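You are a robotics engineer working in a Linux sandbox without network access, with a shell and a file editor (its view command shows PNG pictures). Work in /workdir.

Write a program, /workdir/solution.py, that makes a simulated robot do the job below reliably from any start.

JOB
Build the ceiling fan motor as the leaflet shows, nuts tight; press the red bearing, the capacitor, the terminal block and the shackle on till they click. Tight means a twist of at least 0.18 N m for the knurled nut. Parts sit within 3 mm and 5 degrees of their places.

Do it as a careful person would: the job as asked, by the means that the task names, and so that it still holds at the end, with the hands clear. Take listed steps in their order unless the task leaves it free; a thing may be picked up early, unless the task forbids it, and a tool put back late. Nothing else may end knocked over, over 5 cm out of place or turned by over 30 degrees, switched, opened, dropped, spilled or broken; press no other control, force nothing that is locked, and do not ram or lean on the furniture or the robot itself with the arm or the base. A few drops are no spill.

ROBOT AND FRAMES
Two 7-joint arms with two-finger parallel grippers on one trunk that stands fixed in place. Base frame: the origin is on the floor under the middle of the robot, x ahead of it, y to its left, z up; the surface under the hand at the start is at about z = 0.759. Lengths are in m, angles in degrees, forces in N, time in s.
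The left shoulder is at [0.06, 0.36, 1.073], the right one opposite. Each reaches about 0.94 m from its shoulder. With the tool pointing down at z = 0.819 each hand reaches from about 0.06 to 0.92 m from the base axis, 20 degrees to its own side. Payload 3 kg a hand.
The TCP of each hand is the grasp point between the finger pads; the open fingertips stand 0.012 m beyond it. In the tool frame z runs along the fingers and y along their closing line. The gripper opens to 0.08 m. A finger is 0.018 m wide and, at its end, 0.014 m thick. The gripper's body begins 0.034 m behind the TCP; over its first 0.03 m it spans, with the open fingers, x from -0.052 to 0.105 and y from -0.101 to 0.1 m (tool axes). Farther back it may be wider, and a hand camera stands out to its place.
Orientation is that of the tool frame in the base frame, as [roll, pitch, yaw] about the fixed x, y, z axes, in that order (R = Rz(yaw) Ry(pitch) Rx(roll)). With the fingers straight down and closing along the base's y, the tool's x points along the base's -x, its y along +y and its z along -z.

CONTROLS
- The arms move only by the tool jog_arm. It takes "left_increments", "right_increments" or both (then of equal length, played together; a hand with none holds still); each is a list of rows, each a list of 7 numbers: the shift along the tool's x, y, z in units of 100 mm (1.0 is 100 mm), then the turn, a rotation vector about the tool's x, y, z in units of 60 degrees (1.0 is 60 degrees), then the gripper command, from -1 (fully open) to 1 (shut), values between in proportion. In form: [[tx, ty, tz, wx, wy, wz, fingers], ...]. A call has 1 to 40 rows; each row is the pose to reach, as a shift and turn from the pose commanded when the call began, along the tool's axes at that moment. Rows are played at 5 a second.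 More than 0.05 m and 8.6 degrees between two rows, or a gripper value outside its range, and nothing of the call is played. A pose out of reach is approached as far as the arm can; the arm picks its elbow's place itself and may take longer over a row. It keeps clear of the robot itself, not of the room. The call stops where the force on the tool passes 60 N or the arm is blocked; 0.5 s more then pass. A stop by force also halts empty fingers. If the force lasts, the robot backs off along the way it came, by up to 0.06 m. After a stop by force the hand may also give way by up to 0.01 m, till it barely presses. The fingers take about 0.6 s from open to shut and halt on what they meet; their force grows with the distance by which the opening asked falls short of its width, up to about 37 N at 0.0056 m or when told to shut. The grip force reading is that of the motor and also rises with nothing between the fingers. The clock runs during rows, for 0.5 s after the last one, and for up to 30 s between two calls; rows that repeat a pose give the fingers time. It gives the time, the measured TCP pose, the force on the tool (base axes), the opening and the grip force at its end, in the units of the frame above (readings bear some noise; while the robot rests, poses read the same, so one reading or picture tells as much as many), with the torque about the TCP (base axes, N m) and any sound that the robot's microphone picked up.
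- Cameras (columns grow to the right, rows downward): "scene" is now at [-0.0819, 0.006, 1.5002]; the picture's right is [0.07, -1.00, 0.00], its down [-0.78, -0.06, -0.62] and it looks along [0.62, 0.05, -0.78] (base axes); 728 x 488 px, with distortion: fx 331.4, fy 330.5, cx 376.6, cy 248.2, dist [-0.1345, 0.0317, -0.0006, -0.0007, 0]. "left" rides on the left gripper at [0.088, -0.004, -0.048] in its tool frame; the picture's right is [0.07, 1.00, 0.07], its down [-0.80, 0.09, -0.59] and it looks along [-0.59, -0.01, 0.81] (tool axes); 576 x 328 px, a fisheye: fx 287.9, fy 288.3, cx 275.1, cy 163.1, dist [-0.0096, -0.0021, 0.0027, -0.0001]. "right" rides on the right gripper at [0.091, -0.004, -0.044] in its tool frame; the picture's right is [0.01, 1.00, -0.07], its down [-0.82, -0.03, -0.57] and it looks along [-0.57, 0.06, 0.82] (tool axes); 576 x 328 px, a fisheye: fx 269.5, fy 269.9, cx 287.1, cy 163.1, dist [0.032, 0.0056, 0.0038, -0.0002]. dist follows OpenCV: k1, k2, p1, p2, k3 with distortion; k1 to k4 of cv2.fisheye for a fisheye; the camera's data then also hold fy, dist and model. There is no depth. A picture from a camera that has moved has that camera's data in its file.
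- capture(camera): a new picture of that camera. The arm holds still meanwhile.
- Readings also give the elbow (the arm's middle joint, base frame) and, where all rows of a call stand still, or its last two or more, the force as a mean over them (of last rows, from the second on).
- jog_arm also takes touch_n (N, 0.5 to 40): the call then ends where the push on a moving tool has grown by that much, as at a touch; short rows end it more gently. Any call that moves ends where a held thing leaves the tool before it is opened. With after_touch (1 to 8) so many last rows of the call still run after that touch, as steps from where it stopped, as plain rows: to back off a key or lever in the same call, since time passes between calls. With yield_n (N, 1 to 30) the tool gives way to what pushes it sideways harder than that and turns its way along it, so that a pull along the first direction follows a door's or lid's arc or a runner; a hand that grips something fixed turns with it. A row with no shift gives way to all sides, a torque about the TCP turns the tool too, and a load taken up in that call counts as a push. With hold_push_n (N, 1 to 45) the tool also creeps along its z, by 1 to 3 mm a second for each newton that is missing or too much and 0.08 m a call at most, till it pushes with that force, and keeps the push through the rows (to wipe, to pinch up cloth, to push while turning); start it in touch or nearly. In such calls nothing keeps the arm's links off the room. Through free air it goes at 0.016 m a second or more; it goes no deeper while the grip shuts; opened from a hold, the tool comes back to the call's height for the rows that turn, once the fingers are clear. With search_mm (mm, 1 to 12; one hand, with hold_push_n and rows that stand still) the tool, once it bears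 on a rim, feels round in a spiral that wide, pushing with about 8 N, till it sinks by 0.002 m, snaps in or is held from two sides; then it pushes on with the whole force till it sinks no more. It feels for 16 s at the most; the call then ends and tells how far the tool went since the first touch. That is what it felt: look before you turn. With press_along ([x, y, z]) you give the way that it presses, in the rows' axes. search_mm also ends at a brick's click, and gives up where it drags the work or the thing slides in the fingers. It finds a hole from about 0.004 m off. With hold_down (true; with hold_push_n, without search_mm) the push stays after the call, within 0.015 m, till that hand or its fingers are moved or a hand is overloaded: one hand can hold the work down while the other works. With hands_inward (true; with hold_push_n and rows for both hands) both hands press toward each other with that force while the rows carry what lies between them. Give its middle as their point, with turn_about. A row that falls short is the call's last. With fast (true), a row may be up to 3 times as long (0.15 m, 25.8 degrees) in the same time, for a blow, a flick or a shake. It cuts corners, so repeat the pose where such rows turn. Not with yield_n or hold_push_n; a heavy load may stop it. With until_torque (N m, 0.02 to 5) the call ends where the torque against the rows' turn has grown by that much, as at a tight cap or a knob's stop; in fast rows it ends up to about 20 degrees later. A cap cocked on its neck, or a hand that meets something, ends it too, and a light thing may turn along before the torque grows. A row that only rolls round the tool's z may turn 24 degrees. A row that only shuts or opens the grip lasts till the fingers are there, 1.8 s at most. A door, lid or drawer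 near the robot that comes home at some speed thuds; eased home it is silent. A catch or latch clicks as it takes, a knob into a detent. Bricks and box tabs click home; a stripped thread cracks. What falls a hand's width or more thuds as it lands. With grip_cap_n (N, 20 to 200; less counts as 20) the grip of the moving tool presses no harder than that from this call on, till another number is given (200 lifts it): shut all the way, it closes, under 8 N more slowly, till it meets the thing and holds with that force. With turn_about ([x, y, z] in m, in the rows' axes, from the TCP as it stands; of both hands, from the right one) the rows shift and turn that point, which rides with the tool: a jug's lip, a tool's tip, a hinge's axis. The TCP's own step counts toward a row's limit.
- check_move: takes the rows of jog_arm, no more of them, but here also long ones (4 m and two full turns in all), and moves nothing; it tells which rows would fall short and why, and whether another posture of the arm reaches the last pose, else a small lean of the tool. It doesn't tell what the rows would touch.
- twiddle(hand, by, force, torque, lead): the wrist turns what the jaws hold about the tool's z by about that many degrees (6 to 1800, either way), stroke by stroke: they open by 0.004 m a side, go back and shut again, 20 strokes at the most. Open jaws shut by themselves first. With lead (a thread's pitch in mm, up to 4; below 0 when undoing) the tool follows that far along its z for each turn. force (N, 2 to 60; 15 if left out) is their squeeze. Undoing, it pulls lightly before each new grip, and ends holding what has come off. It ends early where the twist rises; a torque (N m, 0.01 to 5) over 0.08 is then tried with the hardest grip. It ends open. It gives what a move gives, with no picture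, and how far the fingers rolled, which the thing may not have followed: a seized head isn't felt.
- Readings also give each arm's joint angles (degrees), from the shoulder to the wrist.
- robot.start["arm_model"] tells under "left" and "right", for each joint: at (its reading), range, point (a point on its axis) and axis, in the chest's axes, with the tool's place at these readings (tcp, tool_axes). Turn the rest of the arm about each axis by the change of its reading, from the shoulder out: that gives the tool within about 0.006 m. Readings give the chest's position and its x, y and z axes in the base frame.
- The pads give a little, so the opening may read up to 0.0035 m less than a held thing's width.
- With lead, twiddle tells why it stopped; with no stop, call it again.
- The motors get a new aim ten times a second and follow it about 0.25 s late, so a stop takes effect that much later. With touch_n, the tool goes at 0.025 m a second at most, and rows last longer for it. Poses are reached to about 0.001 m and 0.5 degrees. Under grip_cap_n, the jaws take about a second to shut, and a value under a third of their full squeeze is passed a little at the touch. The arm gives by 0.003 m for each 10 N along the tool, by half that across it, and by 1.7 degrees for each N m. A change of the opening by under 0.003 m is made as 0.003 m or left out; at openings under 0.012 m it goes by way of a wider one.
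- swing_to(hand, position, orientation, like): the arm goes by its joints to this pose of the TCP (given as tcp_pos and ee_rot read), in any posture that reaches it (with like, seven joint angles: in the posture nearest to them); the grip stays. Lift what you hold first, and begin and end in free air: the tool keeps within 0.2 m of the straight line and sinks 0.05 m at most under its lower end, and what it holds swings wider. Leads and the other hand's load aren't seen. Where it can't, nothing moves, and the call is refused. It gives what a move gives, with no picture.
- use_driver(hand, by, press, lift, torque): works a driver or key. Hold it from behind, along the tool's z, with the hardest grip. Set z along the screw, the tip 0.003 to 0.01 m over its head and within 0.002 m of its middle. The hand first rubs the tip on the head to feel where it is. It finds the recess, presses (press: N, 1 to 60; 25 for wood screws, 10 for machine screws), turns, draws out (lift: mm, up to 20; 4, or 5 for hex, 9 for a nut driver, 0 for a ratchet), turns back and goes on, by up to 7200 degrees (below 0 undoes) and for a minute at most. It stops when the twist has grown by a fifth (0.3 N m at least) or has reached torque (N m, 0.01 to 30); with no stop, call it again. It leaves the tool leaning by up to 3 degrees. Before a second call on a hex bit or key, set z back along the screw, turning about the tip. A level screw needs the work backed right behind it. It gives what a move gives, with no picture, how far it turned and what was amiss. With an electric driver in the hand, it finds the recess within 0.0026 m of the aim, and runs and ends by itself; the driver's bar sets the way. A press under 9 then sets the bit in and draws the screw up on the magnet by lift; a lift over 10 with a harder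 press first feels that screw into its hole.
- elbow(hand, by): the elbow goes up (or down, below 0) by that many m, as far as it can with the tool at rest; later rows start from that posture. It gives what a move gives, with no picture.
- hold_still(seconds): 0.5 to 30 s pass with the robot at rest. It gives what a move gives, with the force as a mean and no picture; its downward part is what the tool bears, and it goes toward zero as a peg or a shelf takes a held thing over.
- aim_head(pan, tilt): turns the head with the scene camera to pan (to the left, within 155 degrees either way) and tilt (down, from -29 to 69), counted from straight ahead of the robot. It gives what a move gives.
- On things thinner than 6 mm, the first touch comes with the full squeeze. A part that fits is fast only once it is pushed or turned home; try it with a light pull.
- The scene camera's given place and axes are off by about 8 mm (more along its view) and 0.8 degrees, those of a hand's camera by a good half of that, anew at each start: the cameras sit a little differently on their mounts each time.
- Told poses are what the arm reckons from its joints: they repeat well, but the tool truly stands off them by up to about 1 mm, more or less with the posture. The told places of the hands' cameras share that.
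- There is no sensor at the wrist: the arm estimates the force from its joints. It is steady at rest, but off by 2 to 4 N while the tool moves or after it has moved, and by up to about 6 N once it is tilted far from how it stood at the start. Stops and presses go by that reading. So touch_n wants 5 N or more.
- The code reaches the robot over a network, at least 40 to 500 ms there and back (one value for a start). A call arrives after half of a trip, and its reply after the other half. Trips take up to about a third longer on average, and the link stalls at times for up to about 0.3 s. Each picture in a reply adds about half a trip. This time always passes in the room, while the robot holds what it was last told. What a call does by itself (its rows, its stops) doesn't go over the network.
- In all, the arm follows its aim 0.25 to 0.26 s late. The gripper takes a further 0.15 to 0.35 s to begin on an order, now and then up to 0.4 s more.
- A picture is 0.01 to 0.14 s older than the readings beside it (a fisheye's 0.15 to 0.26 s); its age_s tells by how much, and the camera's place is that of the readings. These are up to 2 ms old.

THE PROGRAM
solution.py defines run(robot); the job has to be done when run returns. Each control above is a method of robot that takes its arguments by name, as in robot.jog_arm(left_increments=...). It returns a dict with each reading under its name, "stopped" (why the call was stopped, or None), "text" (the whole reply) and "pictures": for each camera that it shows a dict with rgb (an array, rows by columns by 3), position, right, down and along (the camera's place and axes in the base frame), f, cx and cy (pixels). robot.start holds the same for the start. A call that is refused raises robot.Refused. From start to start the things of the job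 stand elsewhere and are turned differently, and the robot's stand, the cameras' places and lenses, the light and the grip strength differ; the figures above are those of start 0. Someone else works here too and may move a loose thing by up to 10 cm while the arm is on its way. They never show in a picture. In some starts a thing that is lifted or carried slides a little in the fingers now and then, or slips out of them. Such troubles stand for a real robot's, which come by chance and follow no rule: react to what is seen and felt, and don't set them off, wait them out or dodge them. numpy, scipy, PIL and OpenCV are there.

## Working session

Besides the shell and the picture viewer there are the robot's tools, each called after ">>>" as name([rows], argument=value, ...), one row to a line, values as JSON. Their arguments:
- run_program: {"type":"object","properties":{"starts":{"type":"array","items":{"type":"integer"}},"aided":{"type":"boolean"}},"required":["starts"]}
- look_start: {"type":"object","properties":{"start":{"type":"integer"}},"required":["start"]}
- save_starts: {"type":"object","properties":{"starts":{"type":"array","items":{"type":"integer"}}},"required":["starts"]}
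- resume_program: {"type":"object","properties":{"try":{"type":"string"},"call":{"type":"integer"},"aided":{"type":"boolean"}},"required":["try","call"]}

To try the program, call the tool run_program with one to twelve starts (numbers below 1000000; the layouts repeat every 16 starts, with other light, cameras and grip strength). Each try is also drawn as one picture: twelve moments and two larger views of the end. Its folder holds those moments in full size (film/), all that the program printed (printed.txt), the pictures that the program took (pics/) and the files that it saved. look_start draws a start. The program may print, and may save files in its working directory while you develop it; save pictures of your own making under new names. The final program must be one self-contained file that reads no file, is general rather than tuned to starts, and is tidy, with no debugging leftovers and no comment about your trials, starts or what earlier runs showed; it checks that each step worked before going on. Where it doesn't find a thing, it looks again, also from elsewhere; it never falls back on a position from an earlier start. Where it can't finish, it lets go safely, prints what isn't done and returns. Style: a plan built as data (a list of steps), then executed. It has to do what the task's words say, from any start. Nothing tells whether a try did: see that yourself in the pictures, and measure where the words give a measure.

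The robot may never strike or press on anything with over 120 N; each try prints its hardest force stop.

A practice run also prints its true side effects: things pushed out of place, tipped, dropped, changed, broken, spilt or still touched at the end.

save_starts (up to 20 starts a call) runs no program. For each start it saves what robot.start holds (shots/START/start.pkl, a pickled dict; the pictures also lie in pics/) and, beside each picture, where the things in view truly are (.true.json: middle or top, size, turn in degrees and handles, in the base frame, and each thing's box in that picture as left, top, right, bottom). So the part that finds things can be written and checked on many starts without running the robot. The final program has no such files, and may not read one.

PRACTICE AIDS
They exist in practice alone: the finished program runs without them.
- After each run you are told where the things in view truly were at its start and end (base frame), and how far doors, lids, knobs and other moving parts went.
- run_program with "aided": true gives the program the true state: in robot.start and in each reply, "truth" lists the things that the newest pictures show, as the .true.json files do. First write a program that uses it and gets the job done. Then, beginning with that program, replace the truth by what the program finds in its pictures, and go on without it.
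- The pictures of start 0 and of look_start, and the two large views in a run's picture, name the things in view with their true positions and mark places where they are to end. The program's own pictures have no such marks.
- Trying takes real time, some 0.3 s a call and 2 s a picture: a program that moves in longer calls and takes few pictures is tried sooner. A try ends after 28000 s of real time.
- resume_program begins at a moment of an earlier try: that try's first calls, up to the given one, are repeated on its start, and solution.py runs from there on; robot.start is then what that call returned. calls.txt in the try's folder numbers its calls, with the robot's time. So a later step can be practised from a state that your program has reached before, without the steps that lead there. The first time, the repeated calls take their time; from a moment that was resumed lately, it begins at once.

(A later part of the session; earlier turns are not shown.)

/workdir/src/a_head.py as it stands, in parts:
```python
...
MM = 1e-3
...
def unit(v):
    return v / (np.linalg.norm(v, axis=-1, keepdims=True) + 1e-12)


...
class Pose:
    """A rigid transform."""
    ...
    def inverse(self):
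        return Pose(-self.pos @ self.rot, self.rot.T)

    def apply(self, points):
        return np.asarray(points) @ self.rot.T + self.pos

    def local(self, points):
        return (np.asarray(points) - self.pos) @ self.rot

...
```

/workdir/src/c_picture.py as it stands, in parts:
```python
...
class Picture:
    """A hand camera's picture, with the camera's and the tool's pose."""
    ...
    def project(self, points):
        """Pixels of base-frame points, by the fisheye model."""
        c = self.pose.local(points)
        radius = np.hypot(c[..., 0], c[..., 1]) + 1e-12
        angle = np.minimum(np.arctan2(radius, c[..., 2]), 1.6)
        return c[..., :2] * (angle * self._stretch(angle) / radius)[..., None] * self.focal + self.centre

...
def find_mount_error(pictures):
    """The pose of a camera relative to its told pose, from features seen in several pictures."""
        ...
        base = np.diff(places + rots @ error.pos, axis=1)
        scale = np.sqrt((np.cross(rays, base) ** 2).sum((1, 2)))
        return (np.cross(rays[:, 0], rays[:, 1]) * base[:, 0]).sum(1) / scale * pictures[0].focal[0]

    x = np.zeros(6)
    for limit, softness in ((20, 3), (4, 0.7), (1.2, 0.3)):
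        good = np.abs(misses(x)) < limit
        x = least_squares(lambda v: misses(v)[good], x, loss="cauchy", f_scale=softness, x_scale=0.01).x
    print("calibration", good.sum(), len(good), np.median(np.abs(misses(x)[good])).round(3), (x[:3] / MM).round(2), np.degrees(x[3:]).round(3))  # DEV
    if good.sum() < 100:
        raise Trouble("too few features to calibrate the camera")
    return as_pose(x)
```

>>> run_program(starts=[4,5,6,7,8,9,10,11,12,13,14,15], aided=true)

```text
start 4: the program ran to its end; ended at 151 s after 101 calls; force stops 0; side effects: none; picture: runs/006_start4/film.png
truly, at the start (base frame, m): rotor ring middle [0.59, -0.154, 0.776], turned -91.0 degrees; rewound stator middle [0.59, -0.325, 0.828], turned -91.0 degrees; brass spacer middle [0.469, -0.214, 0.773], turned -91.0 degrees; blue sealed bearing middle [0.47, -0.159, 0.773], turned -91.0 degrees; upper motor cover middle [0.469, 0.43, 0.787], turned 66.0 degrees; red fibre washer middle [0.568, 0.255, 0.778], turned 179.0 degrees; red fibre washer middle [0.567, 0.206, 0.778], turned 179.0 degrees; red fibre washer middle [0.521, 0.259, 0.778], turned 167.0 degrees; red fibre washer middle [0.524, 0.204, 0.778], turned -15.0 degrees; black nylon collar middle [0.426, -0.297, 0.775], turned -26.0 degrees; capacitor carrier middle [0.397, -0.153, 0.786], turned -91.0 degrees; red sealed bearing middle [0.471, -0.099, 0.773], turned -91.0 degrees; knurled nut middle [0.444, 0.259, 0.78], turned -102.0 degrees; knurled nut middle [0.471, 0.19, 0.78], turned 110.0 degrees; knurled nut middle [0.348, 0.129, 0.77], turned -99.0 degrees; knurled nut middle [0.402, 0.243, 0.78], turned 107.0 degrees
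truly, at the end (base frame, m): rotor ring middle [0.59, -0.154, 0.776], turned -91.0 degrees; rewound stator middle [0.59, -0.325, 0.828], turned -91.0 degrees; brass spacer middle [0.469, -0.214, 0.773], turned -91.0 degrees; blue sealed bearing middle [0.47, -0.159, 0.773], turned -91.0 degrees; upper motor cover middle [0.469, 0.43, 0.787], turned 66.0 degrees; red fibre washer middle [0.568, 0.255, 0.778], turned 179.0 degrees; red fibre washer middle [0.567, 0.206, 0.778], turned 179.0 degrees; red fibre washer middle [0.521, 0.259, 0.778], turned 167.0 degrees; red fibre washer middle [0.524, 0.204, 0.778], turned -15.0 degrees; black nylon collar middle [0.426, -0.297, 0.775], turned -26.0 degrees; capacitor carrier middle [0.397, -0.153, 0.786], turned -91.0 degrees; red sealed bearing middle [0.471, -0.099, 0.773], turned -91.0 degrees; knurled nut middle [0.444, 0.259, 0.78], turned -102.0 degrees; knurled nut middle [0.471, 0.19, 0.78], turned 110.0 degrees; knurled nut middle [0.348, 0.129, 0.77], turned -99.0 degrees; knurled nut middle [0.402, 0.243, 0.78], turned 107.0 degrees

start 5: the program ran to its end; ended at 106 s after 99 calls; force stops 0; side effects: none; picture: runs/006_start5/film.png
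truly, at the start (base frame, m): rotor ring middle [0.674, -0.283, 0.768], turned -90.0 degrees; rewound stator middle [0.676, -0.454, 0.82], turned -90.0 degrees; brass spacer middle [0.554, -0.345, 0.765], turned -90.0 degrees; blue sealed bearing middle [0.554, -0.29, 0.765], turned -90.0 degrees; upper motor cover middle [0.547, 0.272, 0.778], turned 56.0 degrees; red fibre washer middle [0.657, 0.14, 0.768], turned -166.0 degrees; red fibre washer middle [0.657, 0.093, 0.768], turned -166.0 degrees; red fibre washer middle [0.604, 0.136, 0.768], turned -173.0 degrees; red fibre washer middle [0.615, 0.092, 0.768], turned -3.0 degrees; black nylon collar middle [0.497, -0.508, 0.767], turned -103.0 degrees; capacitor carrier middle [0.481, -0.285, 0.778], turned -90.0 degrees; red sealed bearing middle [0.554, -0.23, 0.765], turned -90.0 degrees; knurled nut middle [0.538, 0.129, 0.771], turned -110.0 degrees; knurled nut middle [0.431, 0.051, 0.762], turned 91.0 degrees; knurled nut middle [0.425, 0.13, 0.762], turned 76.0 degrees; knurled nut middle [0.427, -0.033, 0.762], turned 93.0 degrees
truly, at the end (base frame, m): rotor ring middle [0.674, -0.283, 0.768], turned -90.0 degrees; rewound stator middle [0.676, -0.454, 0.82], turned -90.0 degrees; brass spacer middle [0.554, -0.345, 0.765], turned -90.0 degrees; blue sealed bearing middle [0.554, -0.29, 0.765], turned -90.0 degrees; upper motor cover middle [0.547, 0.272, 0.778], turned 56.0 degrees; red fibre washer middle [0.657, 0.14, 0.768], turned -166.0 degrees; red fibre washer middle [0.657, 0.093, 0.768], turned -166.0 degrees; red fibre washer middle [0.604, 0.136, 0.768], turned -173.0 degrees; red fibre washer middle [0.615, 0.092, 0.768], turned -3.0 degrees; black nylon collar middle [0.497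, -0.508, 0.767], turned -103.0 degrees; capacitor carrier middle [0.481, -0.285, 0.778], turned -90.0 degrees; red sealed bearing middle [0.554, -0.23, 0.765], turned -90.0 degrees; knurled nut middle [0.538, 0.129, 0.771], turned -110.0 degrees; knurled nut middle [0.431, 0.051, 0.762], turned 91.0 degrees; knurled nut middle [0.425, 0.13, 0.762], turned 76.0 degrees; knurled nut middle [0.427, -0.033, 0.762], turned 93.0 degrees
cal [0, 0, -0.01] -60 it found no way there; nothing moved

start 6: the program ran to its end; ended at 105 s after 101 calls; force stops 0; side effects: none; picture: runs/006_start6/film.png
truly, at the start (base frame, m): rotor ring middle [0.56, -0.182, 0.774], turned -85.0 degrees; rewound stator middle [0.579, -0.352, 0.826], turned -85.0 degrees; brass spacer middle [0.447, -0.256, 0.772], turned -85.0 degrees; blue sealed bearing middle [0.442, -0.202, 0.771], turned -85.0 degrees; upper motor cover middle [0.343, 0.379, 0.785], turned 120.0 degrees; red fibre washer middle [0.484, 0.224, 0.775], turned 166.0 degrees; red fibre washer middle [0.49, 0.178, 0.775], turned -13.0 degrees; red fibre washer middle [0.444, 0.218, 0.775], turned -175.0 degrees; red fibre washer middle [0.45, 0.171, 0.775], turned 17.0 degrees; black nylon collar middle [0.327, -0.316, 0.771], turned 7.0 degrees; capacitor carrier middle [0.368, -0.204, 0.785], turned -85.0 degrees; red sealed bearing middle [0.436, -0.142, 0.771], turned -85.0 degrees; knurled nut middle [0.27, 0.22, 0.769], turned 117.0 degrees; knurled nut middle [0.368, 0.239, 0.778], turned 91.0 degrees; knurled nut middle [0.288, 0.026, 0.769], turned 180.0 degrees; knurled nut middle [0.312, 0.171, 0.778], turned -163.0 degrees
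truly, at the end (base frame, m): rotor ring middle [0.56, -0.182, 0.774], turned -85.0 degrees; rewound stator middle [0.579, -0.352, 0.826], turned -85.0 degrees; brass spacer middle [0.447, -0.256, 0.772], turned -85.0 degrees; blue sealed bearing middle [0.442, -0.202, 0.771], turned -85.0 degrees; upper motor cover middle [0.343, 0.379, 0.785], turned 120.0 degrees; red fibre washer middle [0.484, 0.224, 0.775], turned 166.0 degrees; red fibre washer middle [0.49, 0.178, 0.775], turned -13.0 degrees; red fibre washer middle [0.444, 0.218, 0.775], turned -175.0 degrees; red fibre washer middle [0.45, 0.171, 0.775], turned 17.0 degrees; black nylon collar middle [0.327, -0.316, 0.771], turned 7.0 degrees; capacitor carrier middle [0.368, -0.204, 0.785], turned -85.0 degrees; red sealed bearing middle [0.436, -0.142, 0.771], turned -85.0 degrees; knurled nut middle [0.27, 0.22, 0.769], turned 117.0 degrees; knurled nut middle [0.368, 0.239, 0.778], turned 91.0 degrees; knurled nut middle [0.288, 0.026, 0.769], turned 180.0 degrees; knurled nut middle [0.312, 0.171, 0.778], turned -163.0 degrees

start 7: the program ran to its end; ended at 125 s after 98 calls; force stops 0; side effects: none; picture: runs/006_start7/film.png
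truly, at the start (base frame, m): rotor ring middle [0.555, -0.267, 0.767], turned -93.0 degrees; rewound stator middle [0.551, -0.438, 0.819], turned -93.0 degrees; brass spacer middle [0.433, -0.325, 0.765], turned -93.0 degrees; blue sealed bearing middle [0.435, -0.27, 0.764], turned -93.0 degrees; upper motor cover middle [0.434, 0.312, 0.779], turned 158.0 degrees; red fibre washer middle [0.519, 0.158, 0.769], turned -23.0 degrees; red fibre washer middle [0.516, 0.111, 0.769], turned -156.0 degrees; red fibre washer middle [0.48, 0.164, 0.769], turned 175.0 degrees; red fibre washer middle [0.476, 0.118, 0.769], turned 175.0 degrees; black nylon collar middle [0.324, -0.468, 0.766], turned -120.0 degrees; capacitor carrier middle [0.362, -0.262, 0.778], turned -93.0 degrees; red sealed bearing middle [0.438, -0.21, 0.764], turned -93.0 degrees; knurled nut middle [0.395, 0.17, 0.771], turned -49.0 degrees; knurled nut middle [0.404, 0.123, 0.771], turned 113.0 degrees; knurled nut middle [0.332, 0.188, 0.771], turned -41.0 degrees; knurled nut middle [0.321, 0.112, 0.771], turned -112.0 degrees
truly, at the end (base frame, m): rotor ring middle [0.555, -0.267, 0.767], turned -93.0 degrees; rewound stator middle [0.551, -0.438, 0.819], turned -93.0 degrees; brass spacer middle [0.433, -0.325, 0.765], turned -93.0 degrees; blue sealed bearing middle [0.435, -0.27, 0.764], turned -93.0 degrees; upper motor cover middle [0.434, 0.312, 0.779], turned 158.0 degrees; red fibre washer middle [0.519, 0.158, 0.769], turned -23.0 degrees; red fibre washer middle [0.516, 0.111, 0.769], turned -156.0 degrees; red fibre washer middle [0.48, 0.164, 0.769], turned 175.0 degrees; red fibre washer middle [0.476, 0.118, 0.769], turned 175.0 degrees; black nylon collar middle [0.324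, -0.468, 0.766], turned -120.0 degrees; capacitor carrier middle [0.362, -0.262, 0.778], turned -93.0 degrees; red sealed bearing middle [0.438, -0.21, 0.764], turned -93.0 degrees; knurled nut middle [0.395, 0.17, 0.771], turned -49.0 degrees; knurled nut middle [0.404, 0.123, 0.771], turned 113.0 degrees; knurled nut middle [0.332, 0.188, 0.771], turned -41.0 degrees; knurled nut middle [0.321, 0.112, 0.771], turned -112.0 degrees
near [-0.09, -0.4, -0.035] 0 a pose is out of reach

start 8: the program ran to its end; ended at 110 s after 95 calls; force stops 0; side effects: none; picture: runs/006_start8/film.png
truly, at the start (base frame, m): rotor ring middle [0.549, -0.151, 0.771], turned -91.0 degrees; rewound stator middle [0.551, -0.322, 0.823], turned -91.0 degrees; brass spacer middle [0.429, -0.213, 0.768], turned -91.0 degrees; blue sealed bearing middle [0.429, -0.158, 0.768], turned -91.0 degrees; upper motor cover middle [0.447, 0.432, 0.782], turned -113.0 degrees; red fibre washer middle [0.521, 0.258, 0.772], turned 173.0 degrees; red fibre washer middle [0.516, 0.211, 0.772], turned -171.0 degrees; red fibre washer middle [0.479, 0.26, 0.772], turned 173.0 degrees; red fibre washer middle [0.475, 0.221, 0.772], turned 2.0 degrees; black nylon collar middle [0.313, -0.292, 0.77], turned -11.0 degrees; capacitor carrier middle [0.356, -0.152, 0.781], turned -91.0 degrees; red sealed bearing middle [0.43, -0.098, 0.768], turned -91.0 degrees; knurled nut middle [0.307, 0.215, 0.765], turned 98.0 degrees; knurled nut middle [0.384, 0.224, 0.774], turned -155.0 degrees; knurled nut middle [0.299, 0.098, 0.765], turned -27.0 degrees; knurled nut middle [0.341, 0.211, 0.774], turned -11.0 degrees
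truly, at the end (base frame, m): rotor ring middle [0.549, -0.151, 0.771], turned -91.0 degrees; rewound stator middle [0.551, -0.322, 0.823], turned -91.0 degrees; brass spacer middle [0.429, -0.213, 0.768], turned -91.0 degrees; blue sealed bearing middle [0.429, -0.158, 0.768], turned -91.0 degrees; upper motor cover middle [0.447, 0.432, 0.782], turned -113.0 degrees; red fibre washer middle [0.521, 0.258, 0.772], turned 173.0 degrees; red fibre washer middle [0.516, 0.211, 0.772], turned -171.0 degrees; red fibre washer middle [0.479, 0.26, 0.772], turned 173.0 degrees; red fibre washer middle [0.475, 0.221, 0.772], turned 2.0 degrees; black nylon collar middle [0.313, -0.292, 0.77], turned -11.0 degrees; capacitor carrier middle [0.356, -0.152, 0.781], turned -91.0 degrees; red sealed bearing middle [0.43, -0.098, 0.768], turned -91.0 degrees; knurled nut middle [0.307, 0.215, 0.765], turned 98.0 degrees; knurled nut middle [0.384, 0.224, 0.774], turned -155.0 degrees; knurled nut middle [0.299, 0.098, 0.765], turned -27.0 degrees; knurled nut middle [0.341, 0.211, 0.774], turned -11.0 degrees
wide [-0.02, -0.48, -0.04] -50 a pose is out of reach
near [-0.09, -0.4, -0.035] 0 a pose is out of reach

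start 9: the program ran to its end; ended at 115 s after 98 calls; force stops 0; side effects: none; picture: runs/006_start9/film.png
truly, at the start (base frame, m): rotor ring middle [0.598, -0.233, 0.785], turned -96.0 degrees; rewound stator middle [0.584, -0.403, 0.837], turned -96.0 degrees; brass spacer middle [0.472, -0.283, 0.783], turned -96.0 degrees; blue sealed bearing middle [0.478, -0.228, 0.782], turned -96.0 degrees; upper motor cover middle [0.56, 0.339, 0.797], turned -144.0 degrees; red fibre washer middle [0.626, 0.172, 0.787], turned 141.0 degrees; red fibre washer middle [0.614, 0.126, 0.787], turned 145.0 degrees; red fibre washer middle [0.576, 0.178, 0.787], turned -177.0 degrees; red fibre washer middle [0.572, 0.132, 0.787], turned -179.0 degrees; black nylon collar middle [0.449, -0.461, 0.784], turned 114.0 degrees; capacitor carrier middle [0.406, -0.216, 0.796], turned -96.0 degrees; red sealed bearing middle [0.484, -0.169, 0.782], turned -96.0 degrees; knurled nut middle [0.519, 0.196, 0.789], turned -10.0 degrees; knurled nut middle [0.502, 0.142, 0.789], turned -22.0 degrees; knurled nut middle [0.424, 0.225, 0.789], turned 74.0 degrees; knurled nut middle [0.379, 0.049, 0.78], turned 178.0 degrees
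truly, at the end (base frame, m): rotor ring middle [0.598, -0.233, 0.785], turned -96.0 degrees; rewound stator middle [0.584, -0.403, 0.837], turned -96.0 degrees; brass spacer middle [0.472, -0.283, 0.783], turned -96.0 degrees; blue sealed bearing middle [0.478, -0.228, 0.782], turned -96.0 degrees; upper motor cover middle [0.56, 0.339, 0.797], turned -144.0 degrees; red fibre washer middle [0.626, 0.172, 0.787], turned 141.0 degrees; red fibre washer middle [0.614, 0.126, 0.787], turned 145.0 degrees; red fibre washer middle [0.576, 0.178, 0.787], turned -177.0 degrees; red fibre washer middle [0.572, 0.132, 0.787], turned -179.0 degrees; black nylon collar middle [0.449, -0.461, 0.784], turned 114.0 degrees; capacitor carrier middle [0.406, -0.216, 0.796], turned -96.0 degrees; red sealed bearing middle [0.484, -0.169, 0.782], turned -96.0 degrees; knurled nut middle [0.519, 0.196, 0.789], turned -10.0 degrees; knurled nut middle [0.502, 0.142, 0.789], turned -22.0 degrees; knurled nut middle [0.424, 0.225, 0.789], turned 74.0 degrees; knurled nut middle [0.379, 0.049, 0.78], turned 178.0 degrees
near [-0.09, -0.4, -0.035] 0 a pose is out of reach

start 10: the program ran to its end; ended at 97 s after 89 calls; force stops 0; side effects: none; picture: runs/006_start10/film.png
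truly, at the start (base frame, m): rotor ring middle [0.551, -0.125, 0.785], turned -84.0 degrees; rewound stator middle [0.572, -0.295, 0.837], turned -84.0 degrees; brass spacer middle [0.438, -0.2, 0.783], turned -84.0 degrees; blue sealed bearing middle [0.433, -0.145, 0.782], turned -84.0 degrees; upper motor cover middle [0.36, 0.443, 0.797], turned 87.0 degrees; red fibre washer middle [0.484, 0.284, 0.787], turned 173.0 degrees; red fibre washer middle [0.482, 0.236, 0.787], turned 4.0 degrees; red fibre washer middle [0.437, 0.275, 0.787], turned 165.0 degrees; red fibre washer middle [0.439, 0.226, 0.787], turned -179.0 degrees; black nylon collar middle [0.375, -0.339, 0.784], turned 12.0 degrees; capacitor carrier middle [0.359, -0.148, 0.796], turned -84.0 degrees; red sealed bearing middle [0.426, -0.086, 0.782], turned -84.0 degrees; knurled nut middle [0.339, 0.279, 0.789], turned -12.0 degrees; knurled nut middle [0.374, 0.233, 0.789], turned -30.0 degrees; knurled nut middle [0.256, 0.257, 0.78], turned 47.0 degrees; knurled nut middle [0.317, 0.211, 0.789], turned 117.0 degrees
truly, at the end (base frame, m): rotor ring middle [0.551, -0.125, 0.785], turned -84.0 degrees; rewound stator middle [0.572, -0.295, 0.837], turned -84.0 degrees; brass spacer middle [0.438, -0.2, 0.783], turned -84.0 degrees; blue sealed bearing middle [0.433, -0.145, 0.782], turned -84.0 degrees; upper motor cover middle [0.36, 0.443, 0.797], turned 87.0 degrees; red fibre washer middle [0.484, 0.284, 0.787], turned 173.0 degrees; red fibre washer middle [0.482, 0.236, 0.787], turned 4.0 degrees; red fibre washer middle [0.437, 0.275, 0.787], turned 165.0 degrees; red fibre washer middle [0.439, 0.226, 0.787], turned -179.0 degrees; black nylon collar middle [0.375, -0.339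, 0.784], turned 12.0 degrees; capacitor carrier middle [0.359, -0.148, 0.796], turned -84.0 degrees; red sealed bearing middle [0.426, -0.086, 0.782], turned -84.0 degrees; knurled nut middle [0.339, 0.279, 0.789], turned -12.0 degrees; knurled nut middle [0.374, 0.233, 0.789], turned -30.0 degrees; knurled nut middle [0.256, 0.257, 0.78], turned 47.0 degrees; knurled nut middle [0.317, 0.211, 0.789], turned 117.0 degrees
near [-0.09, -0.4, -0.035] 0 a pose is out of reach
wide [-0.08, 0.2, -0.04] 0 a pose is out of reach
wide [-0.03, 0.4, -0.03] -50 a pose is out of reach
near [-0.08, 0.17, -0.035] 0 a pose is out of reach

start 11: the program ran to its end; ended at 140 s after 101 calls; force stops 0; side effects: none; picture: runs/006_start11/film.png
truly, at the start (base frame, m): rotor ring middle [0.691, -0.207, 0.778], turned -95.0 degrees; rewound stator middle [0.677, -0.378, 0.83], turned -95.0 degrees; brass spacer middle [0.565, -0.258, 0.776], turned -95.0 degrees; blue sealed bearing middle [0.571, -0.204, 0.775], turned -95.0 degrees; upper motor cover middle [0.597, 0.475, 0.79], turned -72.0 degrees; red fibre washer middle [0.688, 0.219, 0.78], turned -44.0 degrees; red fibre washer middle [0.688, 0.167, 0.78], turned -28.0 degrees; red fibre washer middle [0.644, 0.222, 0.78], turned -178.0 degrees; red fibre washer middle [0.642, 0.178, 0.78], turned 11.0 degrees; black nylon collar middle [0.458, -0.405, 0.777], turned 136.0 degrees; capacitor carrier middle [0.498, -0.192, 0.789], turned -95.0 degrees; red sealed bearing middle [0.576, -0.144, 0.775], turned -95.0 degrees; knurled nut middle [0.481, 0.259, 0.782], turned -24.0 degrees; knurled nut middle [0.566, 0.164, 0.782], turned -170.0 degrees; knurled nut middle [0.496, 0.18, 0.782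], turned 81.0 degrees; knurled nut middle [0.471, 0.097, 0.773], turned -103.0 degrees
truly, at the end (base frame, m): rotor ring middle [0.691, -0.207, 0.778], turned -95.0 degrees; rewound stator middle [0.677, -0.378, 0.83], turned -95.0 degrees; brass spacer middle [0.565, -0.258, 0.776], turned -95.0 degrees; blue sealed bearing middle [0.571, -0.204, 0.775], turned -95.0 degrees; upper motor cover middle [0.597, 0.475, 0.79], turned -72.0 degrees; red fibre washer middle [0.688, 0.219, 0.78], turned -44.0 degrees; red fibre washer middle [0.688, 0.167, 0.78], turned -28.0 degrees; red fibre washer middle [0.644, 0.222, 0.78], turned -178.0 degrees; red fibre washer middle [0.642, 0.178, 0.78], turned 11.0 degrees; black nylon collar middle [0.458, -0.405, 0.777], turned 136.0 degrees; capacitor carrier middle [0.498, -0.192, 0.789], turned -95.0 degrees; red sealed bearing middle [0.576, -0.144, 0.775], turned -95.0 degrees; knurled nut middle [0.481, 0.259, 0.782], turned -24.0 degrees; knurled nut middle [0.566, 0.164, 0.782], turned -170.0 degrees; knurled nut middle [0.496, 0.18, 0.782], turned 81.0 degrees; knurled nut middle [0.471, 0.097, 0.773], turned -103.0 degrees

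start 12: the program ran to its end; ended at 124 s after 98 calls; force stops 0; side effects: none; picture: runs/006_start12/film.png
truly, at the start (base frame, m): rotor ring middle [0.54, -0.202, 0.784], turned -91.0 degrees; rewound stator middle [0.541, -0.373, 0.836], turned -91.0 degrees; brass spacer middle [0.419, -0.263, 0.782], turned -91.0 degrees; blue sealed bearing middle [0.42, -0.208, 0.781], turned -91.0 degrees; upper motor cover middle [0.406, 0.404, 0.795], turned -130.0 degrees; red fibre washer middle [0.527, 0.232, 0.785], turned 28.0 degrees; red fibre washer middle [0.526, 0.184, 0.785], turned 179.0 degrees; red fibre washer middle [0.475, 0.231, 0.785], turned 179.0 degrees; red fibre washer middle [0.476, 0.184, 0.785], turned -170.0 degrees; black nylon collar middle [0.371, -0.465, 0.779], turned -165.0 degrees; capacitor carrier middle [0.347, -0.202, 0.795], turned -91.0 degrees; red sealed bearing middle [0.421, -0.148, 0.781], turned -91.0 degrees; knurled nut middle [0.4, 0.25, 0.788], turned 72.0 degrees; knurled nut middle [0.418, 0.175, 0.788], turned 77.0 degrees; knurled nut middle [0.303, 0.172, 0.788], turned -74.0 degrees; knurled nut middle [0.342, 0.257, 0.788], turned 53.0 degrees
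truly, at the end (base frame, m): rotor ring middle [0.54, -0.202, 0.784], turned -91.0 degrees; rewound stator middle [0.541, -0.373, 0.836], turned -91.0 degrees; brass spacer middle [0.419, -0.263, 0.782], turned -91.0 degrees; blue sealed bearing middle [0.42, -0.208, 0.781], turned -91.0 degrees; upper motor cover middle [0.406, 0.404, 0.795], turned -130.0 degrees; red fibre washer middle [0.527, 0.232, 0.785], turned 28.0 degrees; red fibre washer middle [0.526, 0.184, 0.785], turned 179.0 degrees; red fibre washer middle [0.475, 0.231, 0.785], turned 179.0 degrees; red fibre washer middle [0.476, 0.184, 0.785], turned -170.0 degrees; black nylon collar middle [0.371, -0.465, 0.779], turned -165.0 degrees; capacitor carrier middle [0.347, -0.202, 0.795], turned -91.0 degrees; red sealed bearing middle [0.421, -0.148, 0.781], turned -91.0 degrees; knurled nut middle [0.4, 0.25, 0.788], turned 72.0 degrees; knurled nut middle [0.418, 0.175, 0.788], turned 77.0 degrees; knurled nut middle [0.303, 0.172, 0.788], turned -74.0 degrees; knurled nut middle [0.342, 0.257, 0.788], turned 53.0 degrees
near [-0.09, -0.4, -0.035] 0 a pose is out of reach

start 13: the program ran to its end; ended at 106 s after 98 calls; force stops 0; side effects: none; picture: runs/006_start13/film.png
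truly, at the start (base frame, m): rotor ring middle [0.564, -0.187, 0.78], turned -87.0 degrees; rewound stator middle [0.576, -0.358, 0.832], turned -87.0 degrees; brass spacer middle [0.447, -0.256, 0.778], turned -87.0 degrees; blue sealed bearing middle [0.445, -0.201, 0.777], turned -87.0 degrees; upper motor cover middle [0.4, 0.368, 0.791], turned -82.0 degrees; red fibre washer middle [0.509, 0.232, 0.78], turned 179.0 degrees; red fibre washer middle [0.511, 0.189, 0.78], turned -19.0 degrees; red fibre washer middle [0.464, 0.229, 0.78], turned -8.0 degrees; red fibre washer middle [0.457, 0.187, 0.78], turned -29.0 degrees; black nylon collar middle [0.47, -0.433, 0.779], turned -144.0 degrees; capacitor carrier middle [0.372, -0.2, 0.791], turned -87.0 degrees; red sealed bearing middle [0.442, -0.141, 0.777], turned -87.0 degrees; knurled nut middle [0.392, 0.222, 0.783], turned -108.0 degrees; knurled nut middle [0.298, 0.102, 0.775], turned 172.0 degrees; knurled nut middle [0.314, 0.234, 0.783], turned -177.0 degrees; knurled nut middle [0.305, 0.02, 0.775], turned 102.0 degrees
truly, at the end (base frame, m): rotor ring middle [0.564, -0.187, 0.78], turned -87.0 degrees; rewound stator middle [0.576, -0.358, 0.832], turned -87.0 degrees; brass spacer middle [0.447, -0.256, 0.778], turned -87.0 degrees; blue sealed bearing middle [0.445, -0.201, 0.777], turned -87.0 degrees; upper motor cover middle [0.4, 0.368, 0.791], turned -82.0 degrees; red fibre washer middle [0.509, 0.232, 0.78], turned 179.0 degrees; red fibre washer middle [0.511, 0.189, 0.78], turned -19.0 degrees; red fibre washer middle [0.464, 0.229, 0.78], turned -8.0 degrees; red fibre washer middle [0.457, 0.187, 0.78], turned -29.0 degrees; black nylon collar middle [0.47, -0.433, 0.779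], turned -144.0 degrees; capacitor carrier middle [0.372, -0.2, 0.791], turned -87.0 degrees; red sealed bearing middle [0.442, -0.141, 0.777], turned -87.0 degrees; knurled nut middle [0.392, 0.222, 0.783], turned -108.0 degrees; knurled nut middle [0.298, 0.102, 0.775], turned 172.0 degrees; knurled nut middle [0.314, 0.234, 0.783], turned -177.0 degrees; knurled nut middle [0.305, 0.02, 0.775], turned 102.0 degrees
wide [-0.03, 0.4, -0.03] -50 a pose is out of reach

start 14: the program ran to its end; ended at 107 s after 101 calls; force stops 0; side effects: none; picture: runs/006_start14/film.png
truly, at the start (base frame, m): rotor ring middle [0.637, -0.185, 0.782], turned -84.0 degrees; rewound stator middle [0.658, -0.354, 0.834], turned -84.0 degrees; brass spacer middle [0.524, -0.26, 0.779], turned -84.0 degrees; blue sealed bearing middle [0.518, -0.205, 0.779], turned -84.0 degrees; upper motor cover middle [0.438, 0.441, 0.792], turned -23.0 degrees; red fibre washer middle [0.577, 0.219, 0.782], turned 2.0 degrees; red fibre washer middle [0.585, 0.174, 0.782], turned -173.0 degrees; red fibre washer middle [0.534, 0.219, 0.782], turned 15.0 degrees; red fibre washer middle [0.532, 0.164, 0.782], turned -149.0 degrees; black nylon collar middle [0.555, -0.415, 0.781], turned 31.0 degrees; capacitor carrier middle [0.445, -0.208, 0.792], turned -84.0 degrees; red sealed bearing middle [0.512, -0.145, 0.779], turned -84.0 degrees; knurled nut middle [0.378, 0.151, 0.785], turned 174.0 degrees; knurled nut middle [0.448, 0.134, 0.785], turned -38.0 degrees; knurled nut middle [0.365, 0.011, 0.776], turned -175.0 degrees; knurled nut middle [0.499, 0.197, 0.785], turned -118.0 degrees
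truly, at the end (base frame, m): rotor ring middle [0.637, -0.185, 0.782], turned -84.0 degrees; rewound stator middle [0.658, -0.354, 0.834], turned -84.0 degrees; brass spacer middle [0.524, -0.26, 0.779], turned -84.0 degrees; blue sealed bearing middle [0.518, -0.205, 0.779], turned -84.0 degrees; upper motor cover middle [0.438, 0.441, 0.792], turned -23.0 degrees; red fibre washer middle [0.577, 0.219, 0.782], turned 2.0 degrees; red fibre washer middle [0.585, 0.174, 0.782], turned -173.0 degrees; red fibre washer middle [0.534, 0.219, 0.782], turned 15.0 degrees; red fibre washer middle [0.532, 0.164, 0.782], turned -149.0 degrees; black nylon collar middle [0.555, -0.415, 0.781], turned 31.0 degrees; capacitor carrier middle [0.445, -0.208, 0.792], turned -84.0 degrees; red sealed bearing middle [0.512, -0.145, 0.779], turned -84.0 degrees; knurled nut middle [0.378, 0.151, 0.785], turned 174.0 degrees; knurled nut middle [0.448, 0.134, 0.785], turned -38.0 degrees; knurled nut middle [0.365, 0.011, 0.776], turned -175.0 degrees; knurled nut middle [0.499, 0.197, 0.785], turned -118.0 degrees

start 15: the program ran to its end; ended at 129 s after 101 calls; force stops 0; side effects: none; picture: runs/006_start15/film.png
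truly, at the start (base frame, m): rotor ring middle [0.617, -0.188, 0.78], turned -83.0 degrees; rewound stator middle [0.641, -0.358, 0.832], turned -83.0 degrees; brass spacer middle [0.506, -0.265, 0.778], turned -83.0 degrees; blue sealed bearing middle [0.499, -0.211, 0.777], turned -83.0 degrees; upper motor cover middle [0.382, 0.423, 0.791], turned -65.0 degrees; red fibre washer middle [0.524, 0.234, 0.78], turned 34.0 degrees; red fibre washer middle [0.528, 0.19, 0.78], turned -153.0 degrees; red fibre washer middle [0.485, 0.231, 0.78], turned -174.0 degrees; red fibre washer middle [0.49, 0.186, 0.78], turned -174.0 degrees; black nylon collar middle [0.425, -0.452, 0.779], turned -29.0 degrees; capacitor carrier middle [0.426, -0.214, 0.791], turned -83.0 degrees; red sealed bearing middle [0.492, -0.151, 0.777], turned -83.0 degrees; knurled nut middle [0.437, 0.219, 0.783], turned 174.0 degrees; knurled nut middle [0.431, 0.158, 0.783], turned 71.0 degrees; knurled nut middle [0.384, 0.207, 0.783], turned 119.0 degrees; knurled nut middle [0.324, 0.206, 0.775], turned -81.0 degrees
truly, at the end (base frame, m): rotor ring middle [0.617, -0.188, 0.78], turned -83.0 degrees; rewound stator middle [0.641, -0.358, 0.832], turned -83.0 degrees; brass spacer middle [0.506, -0.265, 0.778], turned -83.0 degrees; blue sealed bearing middle [0.499, -0.211, 0.777], turned -83.0 degrees; upper motor cover middle [0.382, 0.423, 0.791], turned -65.0 degrees; red fibre washer middle [0.524, 0.234, 0.78], turned 34.0 degrees; red fibre washer middle [0.528, 0.19, 0.78], turned -153.0 degrees; red fibre washer middle [0.485, 0.231, 0.78], turned -174.0 degrees; red fibre washer middle [0.49, 0.186, 0.78], turned -174.0 degrees; black nylon collar middle [0.425, -0.452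, 0.779], turned -29.0 degrees; capacitor carrier middle [0.426, -0.214, 0.791], turned -83.0 degrees; red sealed bearing middle [0.492, -0.151, 0.777], turned -83.0 degrees; knurled nut middle [0.437, 0.219, 0.783], turned 174.0 degrees; knurled nut middle [0.431, 0.158, 0.783], turned 71.0 degrees; knurled nut middle [0.384, 0.207, 0.783], turned 119.0 degrees; knurled nut middle [0.324, 0.206, 0.775], turned -81.0 degrees
```

```bash
cd /workdir; mkdir -p data; cat > prep.py <<'E'
from solution import *
import glob,time
for s in range(16):
    d=pickle.load(open(glob.glob(f'runs/00[56]_start{s}/survey.pkl')[0],'rb'))
    d['err']={}
    for side in ('right','left'):
        P=[Picture(p['data'],Pose(),Pose(*p['tool']),p['gap']) for p in d['pics'] if p['side']==side and p['tag']=='cal']
        print(s,side[0],end=' '); e=find_mount_error(P); d['err'][side]=(e.pos,e.rot)
    pickle.dump(d,open(f'data/s{s}.pkl','wb'))
E
time python3 prep.py | cut -c1-90 | sed 's/calibration //' | paste - - ; cat > dat.py <<'E'
import pickle,numpy as np,cv2
from lib import *
def load(s):
    d=pickle.load(open(f'data/s{s}.pkl','rb')); P=[]
    for p in d['pics']:
        q=Picture(p['data'],Pose(*d['err'][p['side']]),Pose(*p['tool']),p['gap']); q.tag=p['tag']; q.side=p['side']; P.append(q)
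    return P,Pose(*d['B']),list(d['truth'].values())
class V:
    def __init__(s,p,pt,half,n,gain=1):
        o=p.pose.pos; a=np.array(pt)-o; d=np.linalg.norm(a); a/=d
        r=unit(np.cross(a,Z)) if a[2]>-0.97 else unit(np.cross(a,X)); dn=np.cross(a,r); s.f=n/2*d/half; s.c=n/2-.5; s.pose=Pose(o,np.c_[r,dn,a])
        u,v=np.meshgrid(np.arange(n),np.arange(n))
        uv=p.project(o+a+((u-s.c)/s.f)[...,None]*r+((v-s.c)/s.f)[...,None]*dn).astype(np.float32)
        s.rgb=cv2.remap(p.rgb,uv[...,0],uv[...,1],cv2.INTER_CUBIC)
        if gain!=1: s.rgb=np.uint8(255*(s.rgb/255.)**(1/gain))
    def px(s,P):
        c=s.pose.local(P).reshape(-1,3); return c[:,:2]/c[:,2:]*s.f+s.c
    def draw(s,P,col=(0,255,0)):
        for u in s.px(P):
            i,j=np.int32(np.round(u))
            if 0<=i<s.rgb.shape[1] and 0<=j<s.rgb.shape[0]: s.rgb[j,i]=col
        return s
    def text(s,t):
        for k,l in enumerate(t.split('\n')): cv2.putText(s.rgb,l,(2,11+12*k),0,0.38,(255,255,0),1)
        return s
def sheet(ims,cols,out='v/a.png'):
    ims=[getattr(i,'rgb',i) for i in ims]
    h=max(i.shape[0] for i in ims); w=max(i.shape[1] for i in ims)
    rows=-(-len(ims)//cols); M=np.zeros((rows*h,cols*w,3),np.uint8)
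    for k,i in enumerate(ims): M[k//cols*h:k//cols*h+i.shape[0],k%cols*w:k%cols*w+i.shape[1]]=i
    cv2.imwrite(out,M[:,:,::-1])
def ortho(p,B,x0,x1,y0,y1,z,res):
    A,C=np.meshgrid(np.arange(x1,x0,-res),np.arange(y1,y0,-res),indexing='ij')
    uv=p.project(B.apply(np.stack([A,C,A*0+z],-1))).astype(np.float32)
    return cv2.remap(p.rgb,uv[...,0],uv[...,1],cv2.INTER_CUBIC)
E
cat src/a_head.py src/c_picture.py src/e_arm.py > lib.py
python3 -c "
from dat import *
a=[];b=[]
for s in range(16):
  P,B,T=load(s)
  p=[p for p in P if p.tag=='leaflet'][0]; a.append(V(p,B.apply([.34,-.325,.065]),.21,400).rgb[60:340])
  p=[p for p in P if p.tag=='wide'][2]; b.append(ortho(p,B,-.15,.12,-.62,-.27,-.035,.0008))
  for t in T:
    if t['name'] in('can capacitor','terminal block','hanging shackle'): print(s,t)
  if s%4==0:
   for p in (P[0],P[-1]):
    m=p.tool.inverse()@p.pose; print(s,(m.pos/MM).round(),p.project(p.tool.pos).round(),p.project(p.tool.apply([0,0,.012])).round(),p.focal)
sheet(a,4,'v/a.png'); sheet(b,4,'v/b.png')
"
```

```text
0 r 467 1404 0.191 [ 2.93 -2.01 -7.54] [-0.17   0.359 -0.035]	0 l 450 1329 0.166 [-1.11  2.96 -0.27] [ 0.083 -0.095  0.048]
1 r 487 1163 0.24 [ 0.57 -0.71  1.15] [0.267 0.256 0.049]	1 l 604 1439 0.195 [-3.25  1.31 -1.82] [ 0.324  0.145 -0.008]
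2 r 450 1348 0.246 [ 3.46 -1.73  0.78] [-0.039  0.442  0.001]	2 l 476 1330 0.256 [ 1.43  1.17 -1.53] [-0.232 -0.04   0.071]
3 r 590 1327 0.238 [6.04 3.18 5.08] [ 0.108  0.297 -0.173]	3 l 611 1378 0.194 [ 0.2   0.13 -4.16] [-0.358 -0.271  0.139]
4 r 318 1115 0.244 [-0.76  0.9  -4.33] [ 0.054  0.115 -0.338]	4 l 399 1111 0.212 [ 0.32  6.02 -1.76] [ 0.18  -0.115 -0.006]
5 r 384 1081 0.213 [  1.09   2.53 -12.77] [-0.097  0.295 -0.14 ]	5 l 314 933 0.246 [-3.49 -3.14  0.99] [ 0.159 -0.197  0.358]
6 r 569 1383 0.191 [  0.98  -1.92 -11.88] [-0.245  0.312  0.363]	6 l 567 1286 0.183 [-6.2  -0.05 -2.12] [-0.026  0.106  0.336]
7 r 402 1327 0.204 [ 2.43  1.88 -2.64] [ 0.125  0.32  -0.274]	7 l 335 1193 0.225 [ -1.45  -2.25 -10.77] [0.185 0.072 0.187]
8 r 410 1319 0.21 [-0.23 -2.91 -4.97] [-0.121 -0.166 -0.463]	8 l 463 1301 0.209 [-3.79  3.24 -0.67] [ 0.592  0.007 -0.008]
9 r 429 1226 0.178 [0.25 3.64 0.12] [-0.03   0.156 -0.188]	9 l 497 1361 0.202 [-8.54  1.56  1.74] [-0.08   0.383 -0.475]
10 r 315 1008 0.273 [ 0.08 -2.62 -3.41] [ 0.068 -0.17   0.003]	10 l 321 941 0.211 [0.87 1.01 1.21] [ 0.286  0.251 -0.224]
11 r 531 1403 0.207 [-1.14 -1.01 -6.92] [ 0.444  0.11  -0.109]	11 l 323 1283 0.228 [-2.28 -0.37 -7.57] [ 0.357  0.363 -0.748]
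12 r 484 1288 0.213 [-5.07 -0.82  5.12] [-0.225  0.152 -0.387]	12 l 412 1337 0.208 [-2.37  1.44  4.4 ] [-0.232 -0.075  0.06 ]
13 r 693 1454 0.219 [-0.67  1.72  0.44] [ 0.453 -0.018  0.015]	13 l 326 1205 0.169 [ 1.02 -2.38  8.27] [ 0.301 -0.189 -0.486]
14 r 275 1143 0.217 [1.64 0.31 6.56] [-0.485  0.034 -0.434]	14 l 608 1483 0.182 [1.35 1.66 3.2 ] [-0.068  0.004  0.057]
15 r 341 1193 0.186 [ 2.8  -1.65 -5.89] [-0.56   0.584  0.534]	15 l 400 1178 0.226 [-2.51 -1.48 -8.13] [ 0.395  0.182 -0.093]
0 {'name': 'can capacitor', 'centre': [0.42, -0.361, 0.781], 'size': [0.027, 0.027, 0.048], 'yaw': -50.0, 'tilt': 90, 'foot_top_z': [0.768, 0.795]}
0 [ 97.  -2. -49.] [281. 298.] [279. 272.] [269.5 269.9]
0 [ 86.  -3. -49.] [277. 284.] [280. 256.] [287.9 288.3]
1 {'name': 'can capacitor', 'centre': [0.65, -0.496, 0.773], 'size': [0.027, 0.027, 0.048], 'yaw': 97.0, 'tilt': 90, 'foot_top_z': [0.755, 0.792]}
1 {'name': 'terminal block', 'centre': [0.596, -0.387, 0.778], 'size': [0.018, 0.032, 0.019], 'yaw': 162.0, 'tilt': 0, 'foot_top_z': [0.769, 0.788]}
3 {'name': 'can capacitor', 'centre': [0.414, -0.357, 0.775], 'size': [0.027, 0.027, 0.048], 'yaw': 0.0, 'tilt': 90, 'foot_top_z': [0.761, 0.788]}
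4 [ 90.  -1. -49.] [309. 304.] [310. 275.] [301.2 301.6]
4 [ 81.   1. -50.] [292. 269.] [291. 240.] [288.8 289.3]
5 {'name': 'can capacitor', 'centre': [0.48, -0.39, 0.784], 'size': [0.027, 0.027, 0.048], 'yaw': -106.0, 'tilt': 0, 'foot_top_z': [0.76, 0.808]}
7 {'name': 'can capacitor', 'centre': [0.438, -0.466, 0.773], 'size': [0.027, 0.027, 0.048], 'yaw': -35.0, 'tilt': 90, 'foot_top_z': [0.759, 0.786]}
7 {'name': 'terminal block', 'centre': [0.382, -0.381, 0.769], 'size': [0.018, 0.032, 0.019], 'yaw': -178.0, 'tilt': 0, 'foot_top_z': [0.759, 0.778]}
7 {'name': 'hanging shackle', 'centre': [0.436, -0.378, 0.772], 'size': [0.029, 0.025, 0.054], 'yaw': -104.0, 'tilt': 90, 'foot_top_z': [0.759, 0.784]}
8 [ 93.  -6. -51.] [289. 296.] [288. 269.] [281.  281.5]
8 [ 81.  -3. -46.] [303. 291.] [299. 259.] [307.4 307.8]
9 {'name': 'can capacitor', 'centre': [0.366, -0.348, 0.791], 'size': [0.027, 0.027, 0.048], 'yaw': -55.0, 'tilt': 90, 'foot_top_z': [0.777, 0.804]}
11 {'name': 'can capacitor', 'centre': [0.501, -0.34, 0.784], 'size': [0.027, 0.027, 0.048], 'yaw': -28.0, 'tilt': 90, 'foot_top_z': [0.77, 0.797]}
12 [ 88.  -9. -41.] [307. 298.] [306. 269.] [267.7 268.1]
12 [ 90.   4. -45.] [265. 294.] [269. 265.] [289.4 289.8]
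real	0m14.502s
user	0m20.576s
sys	0m1.274s
```

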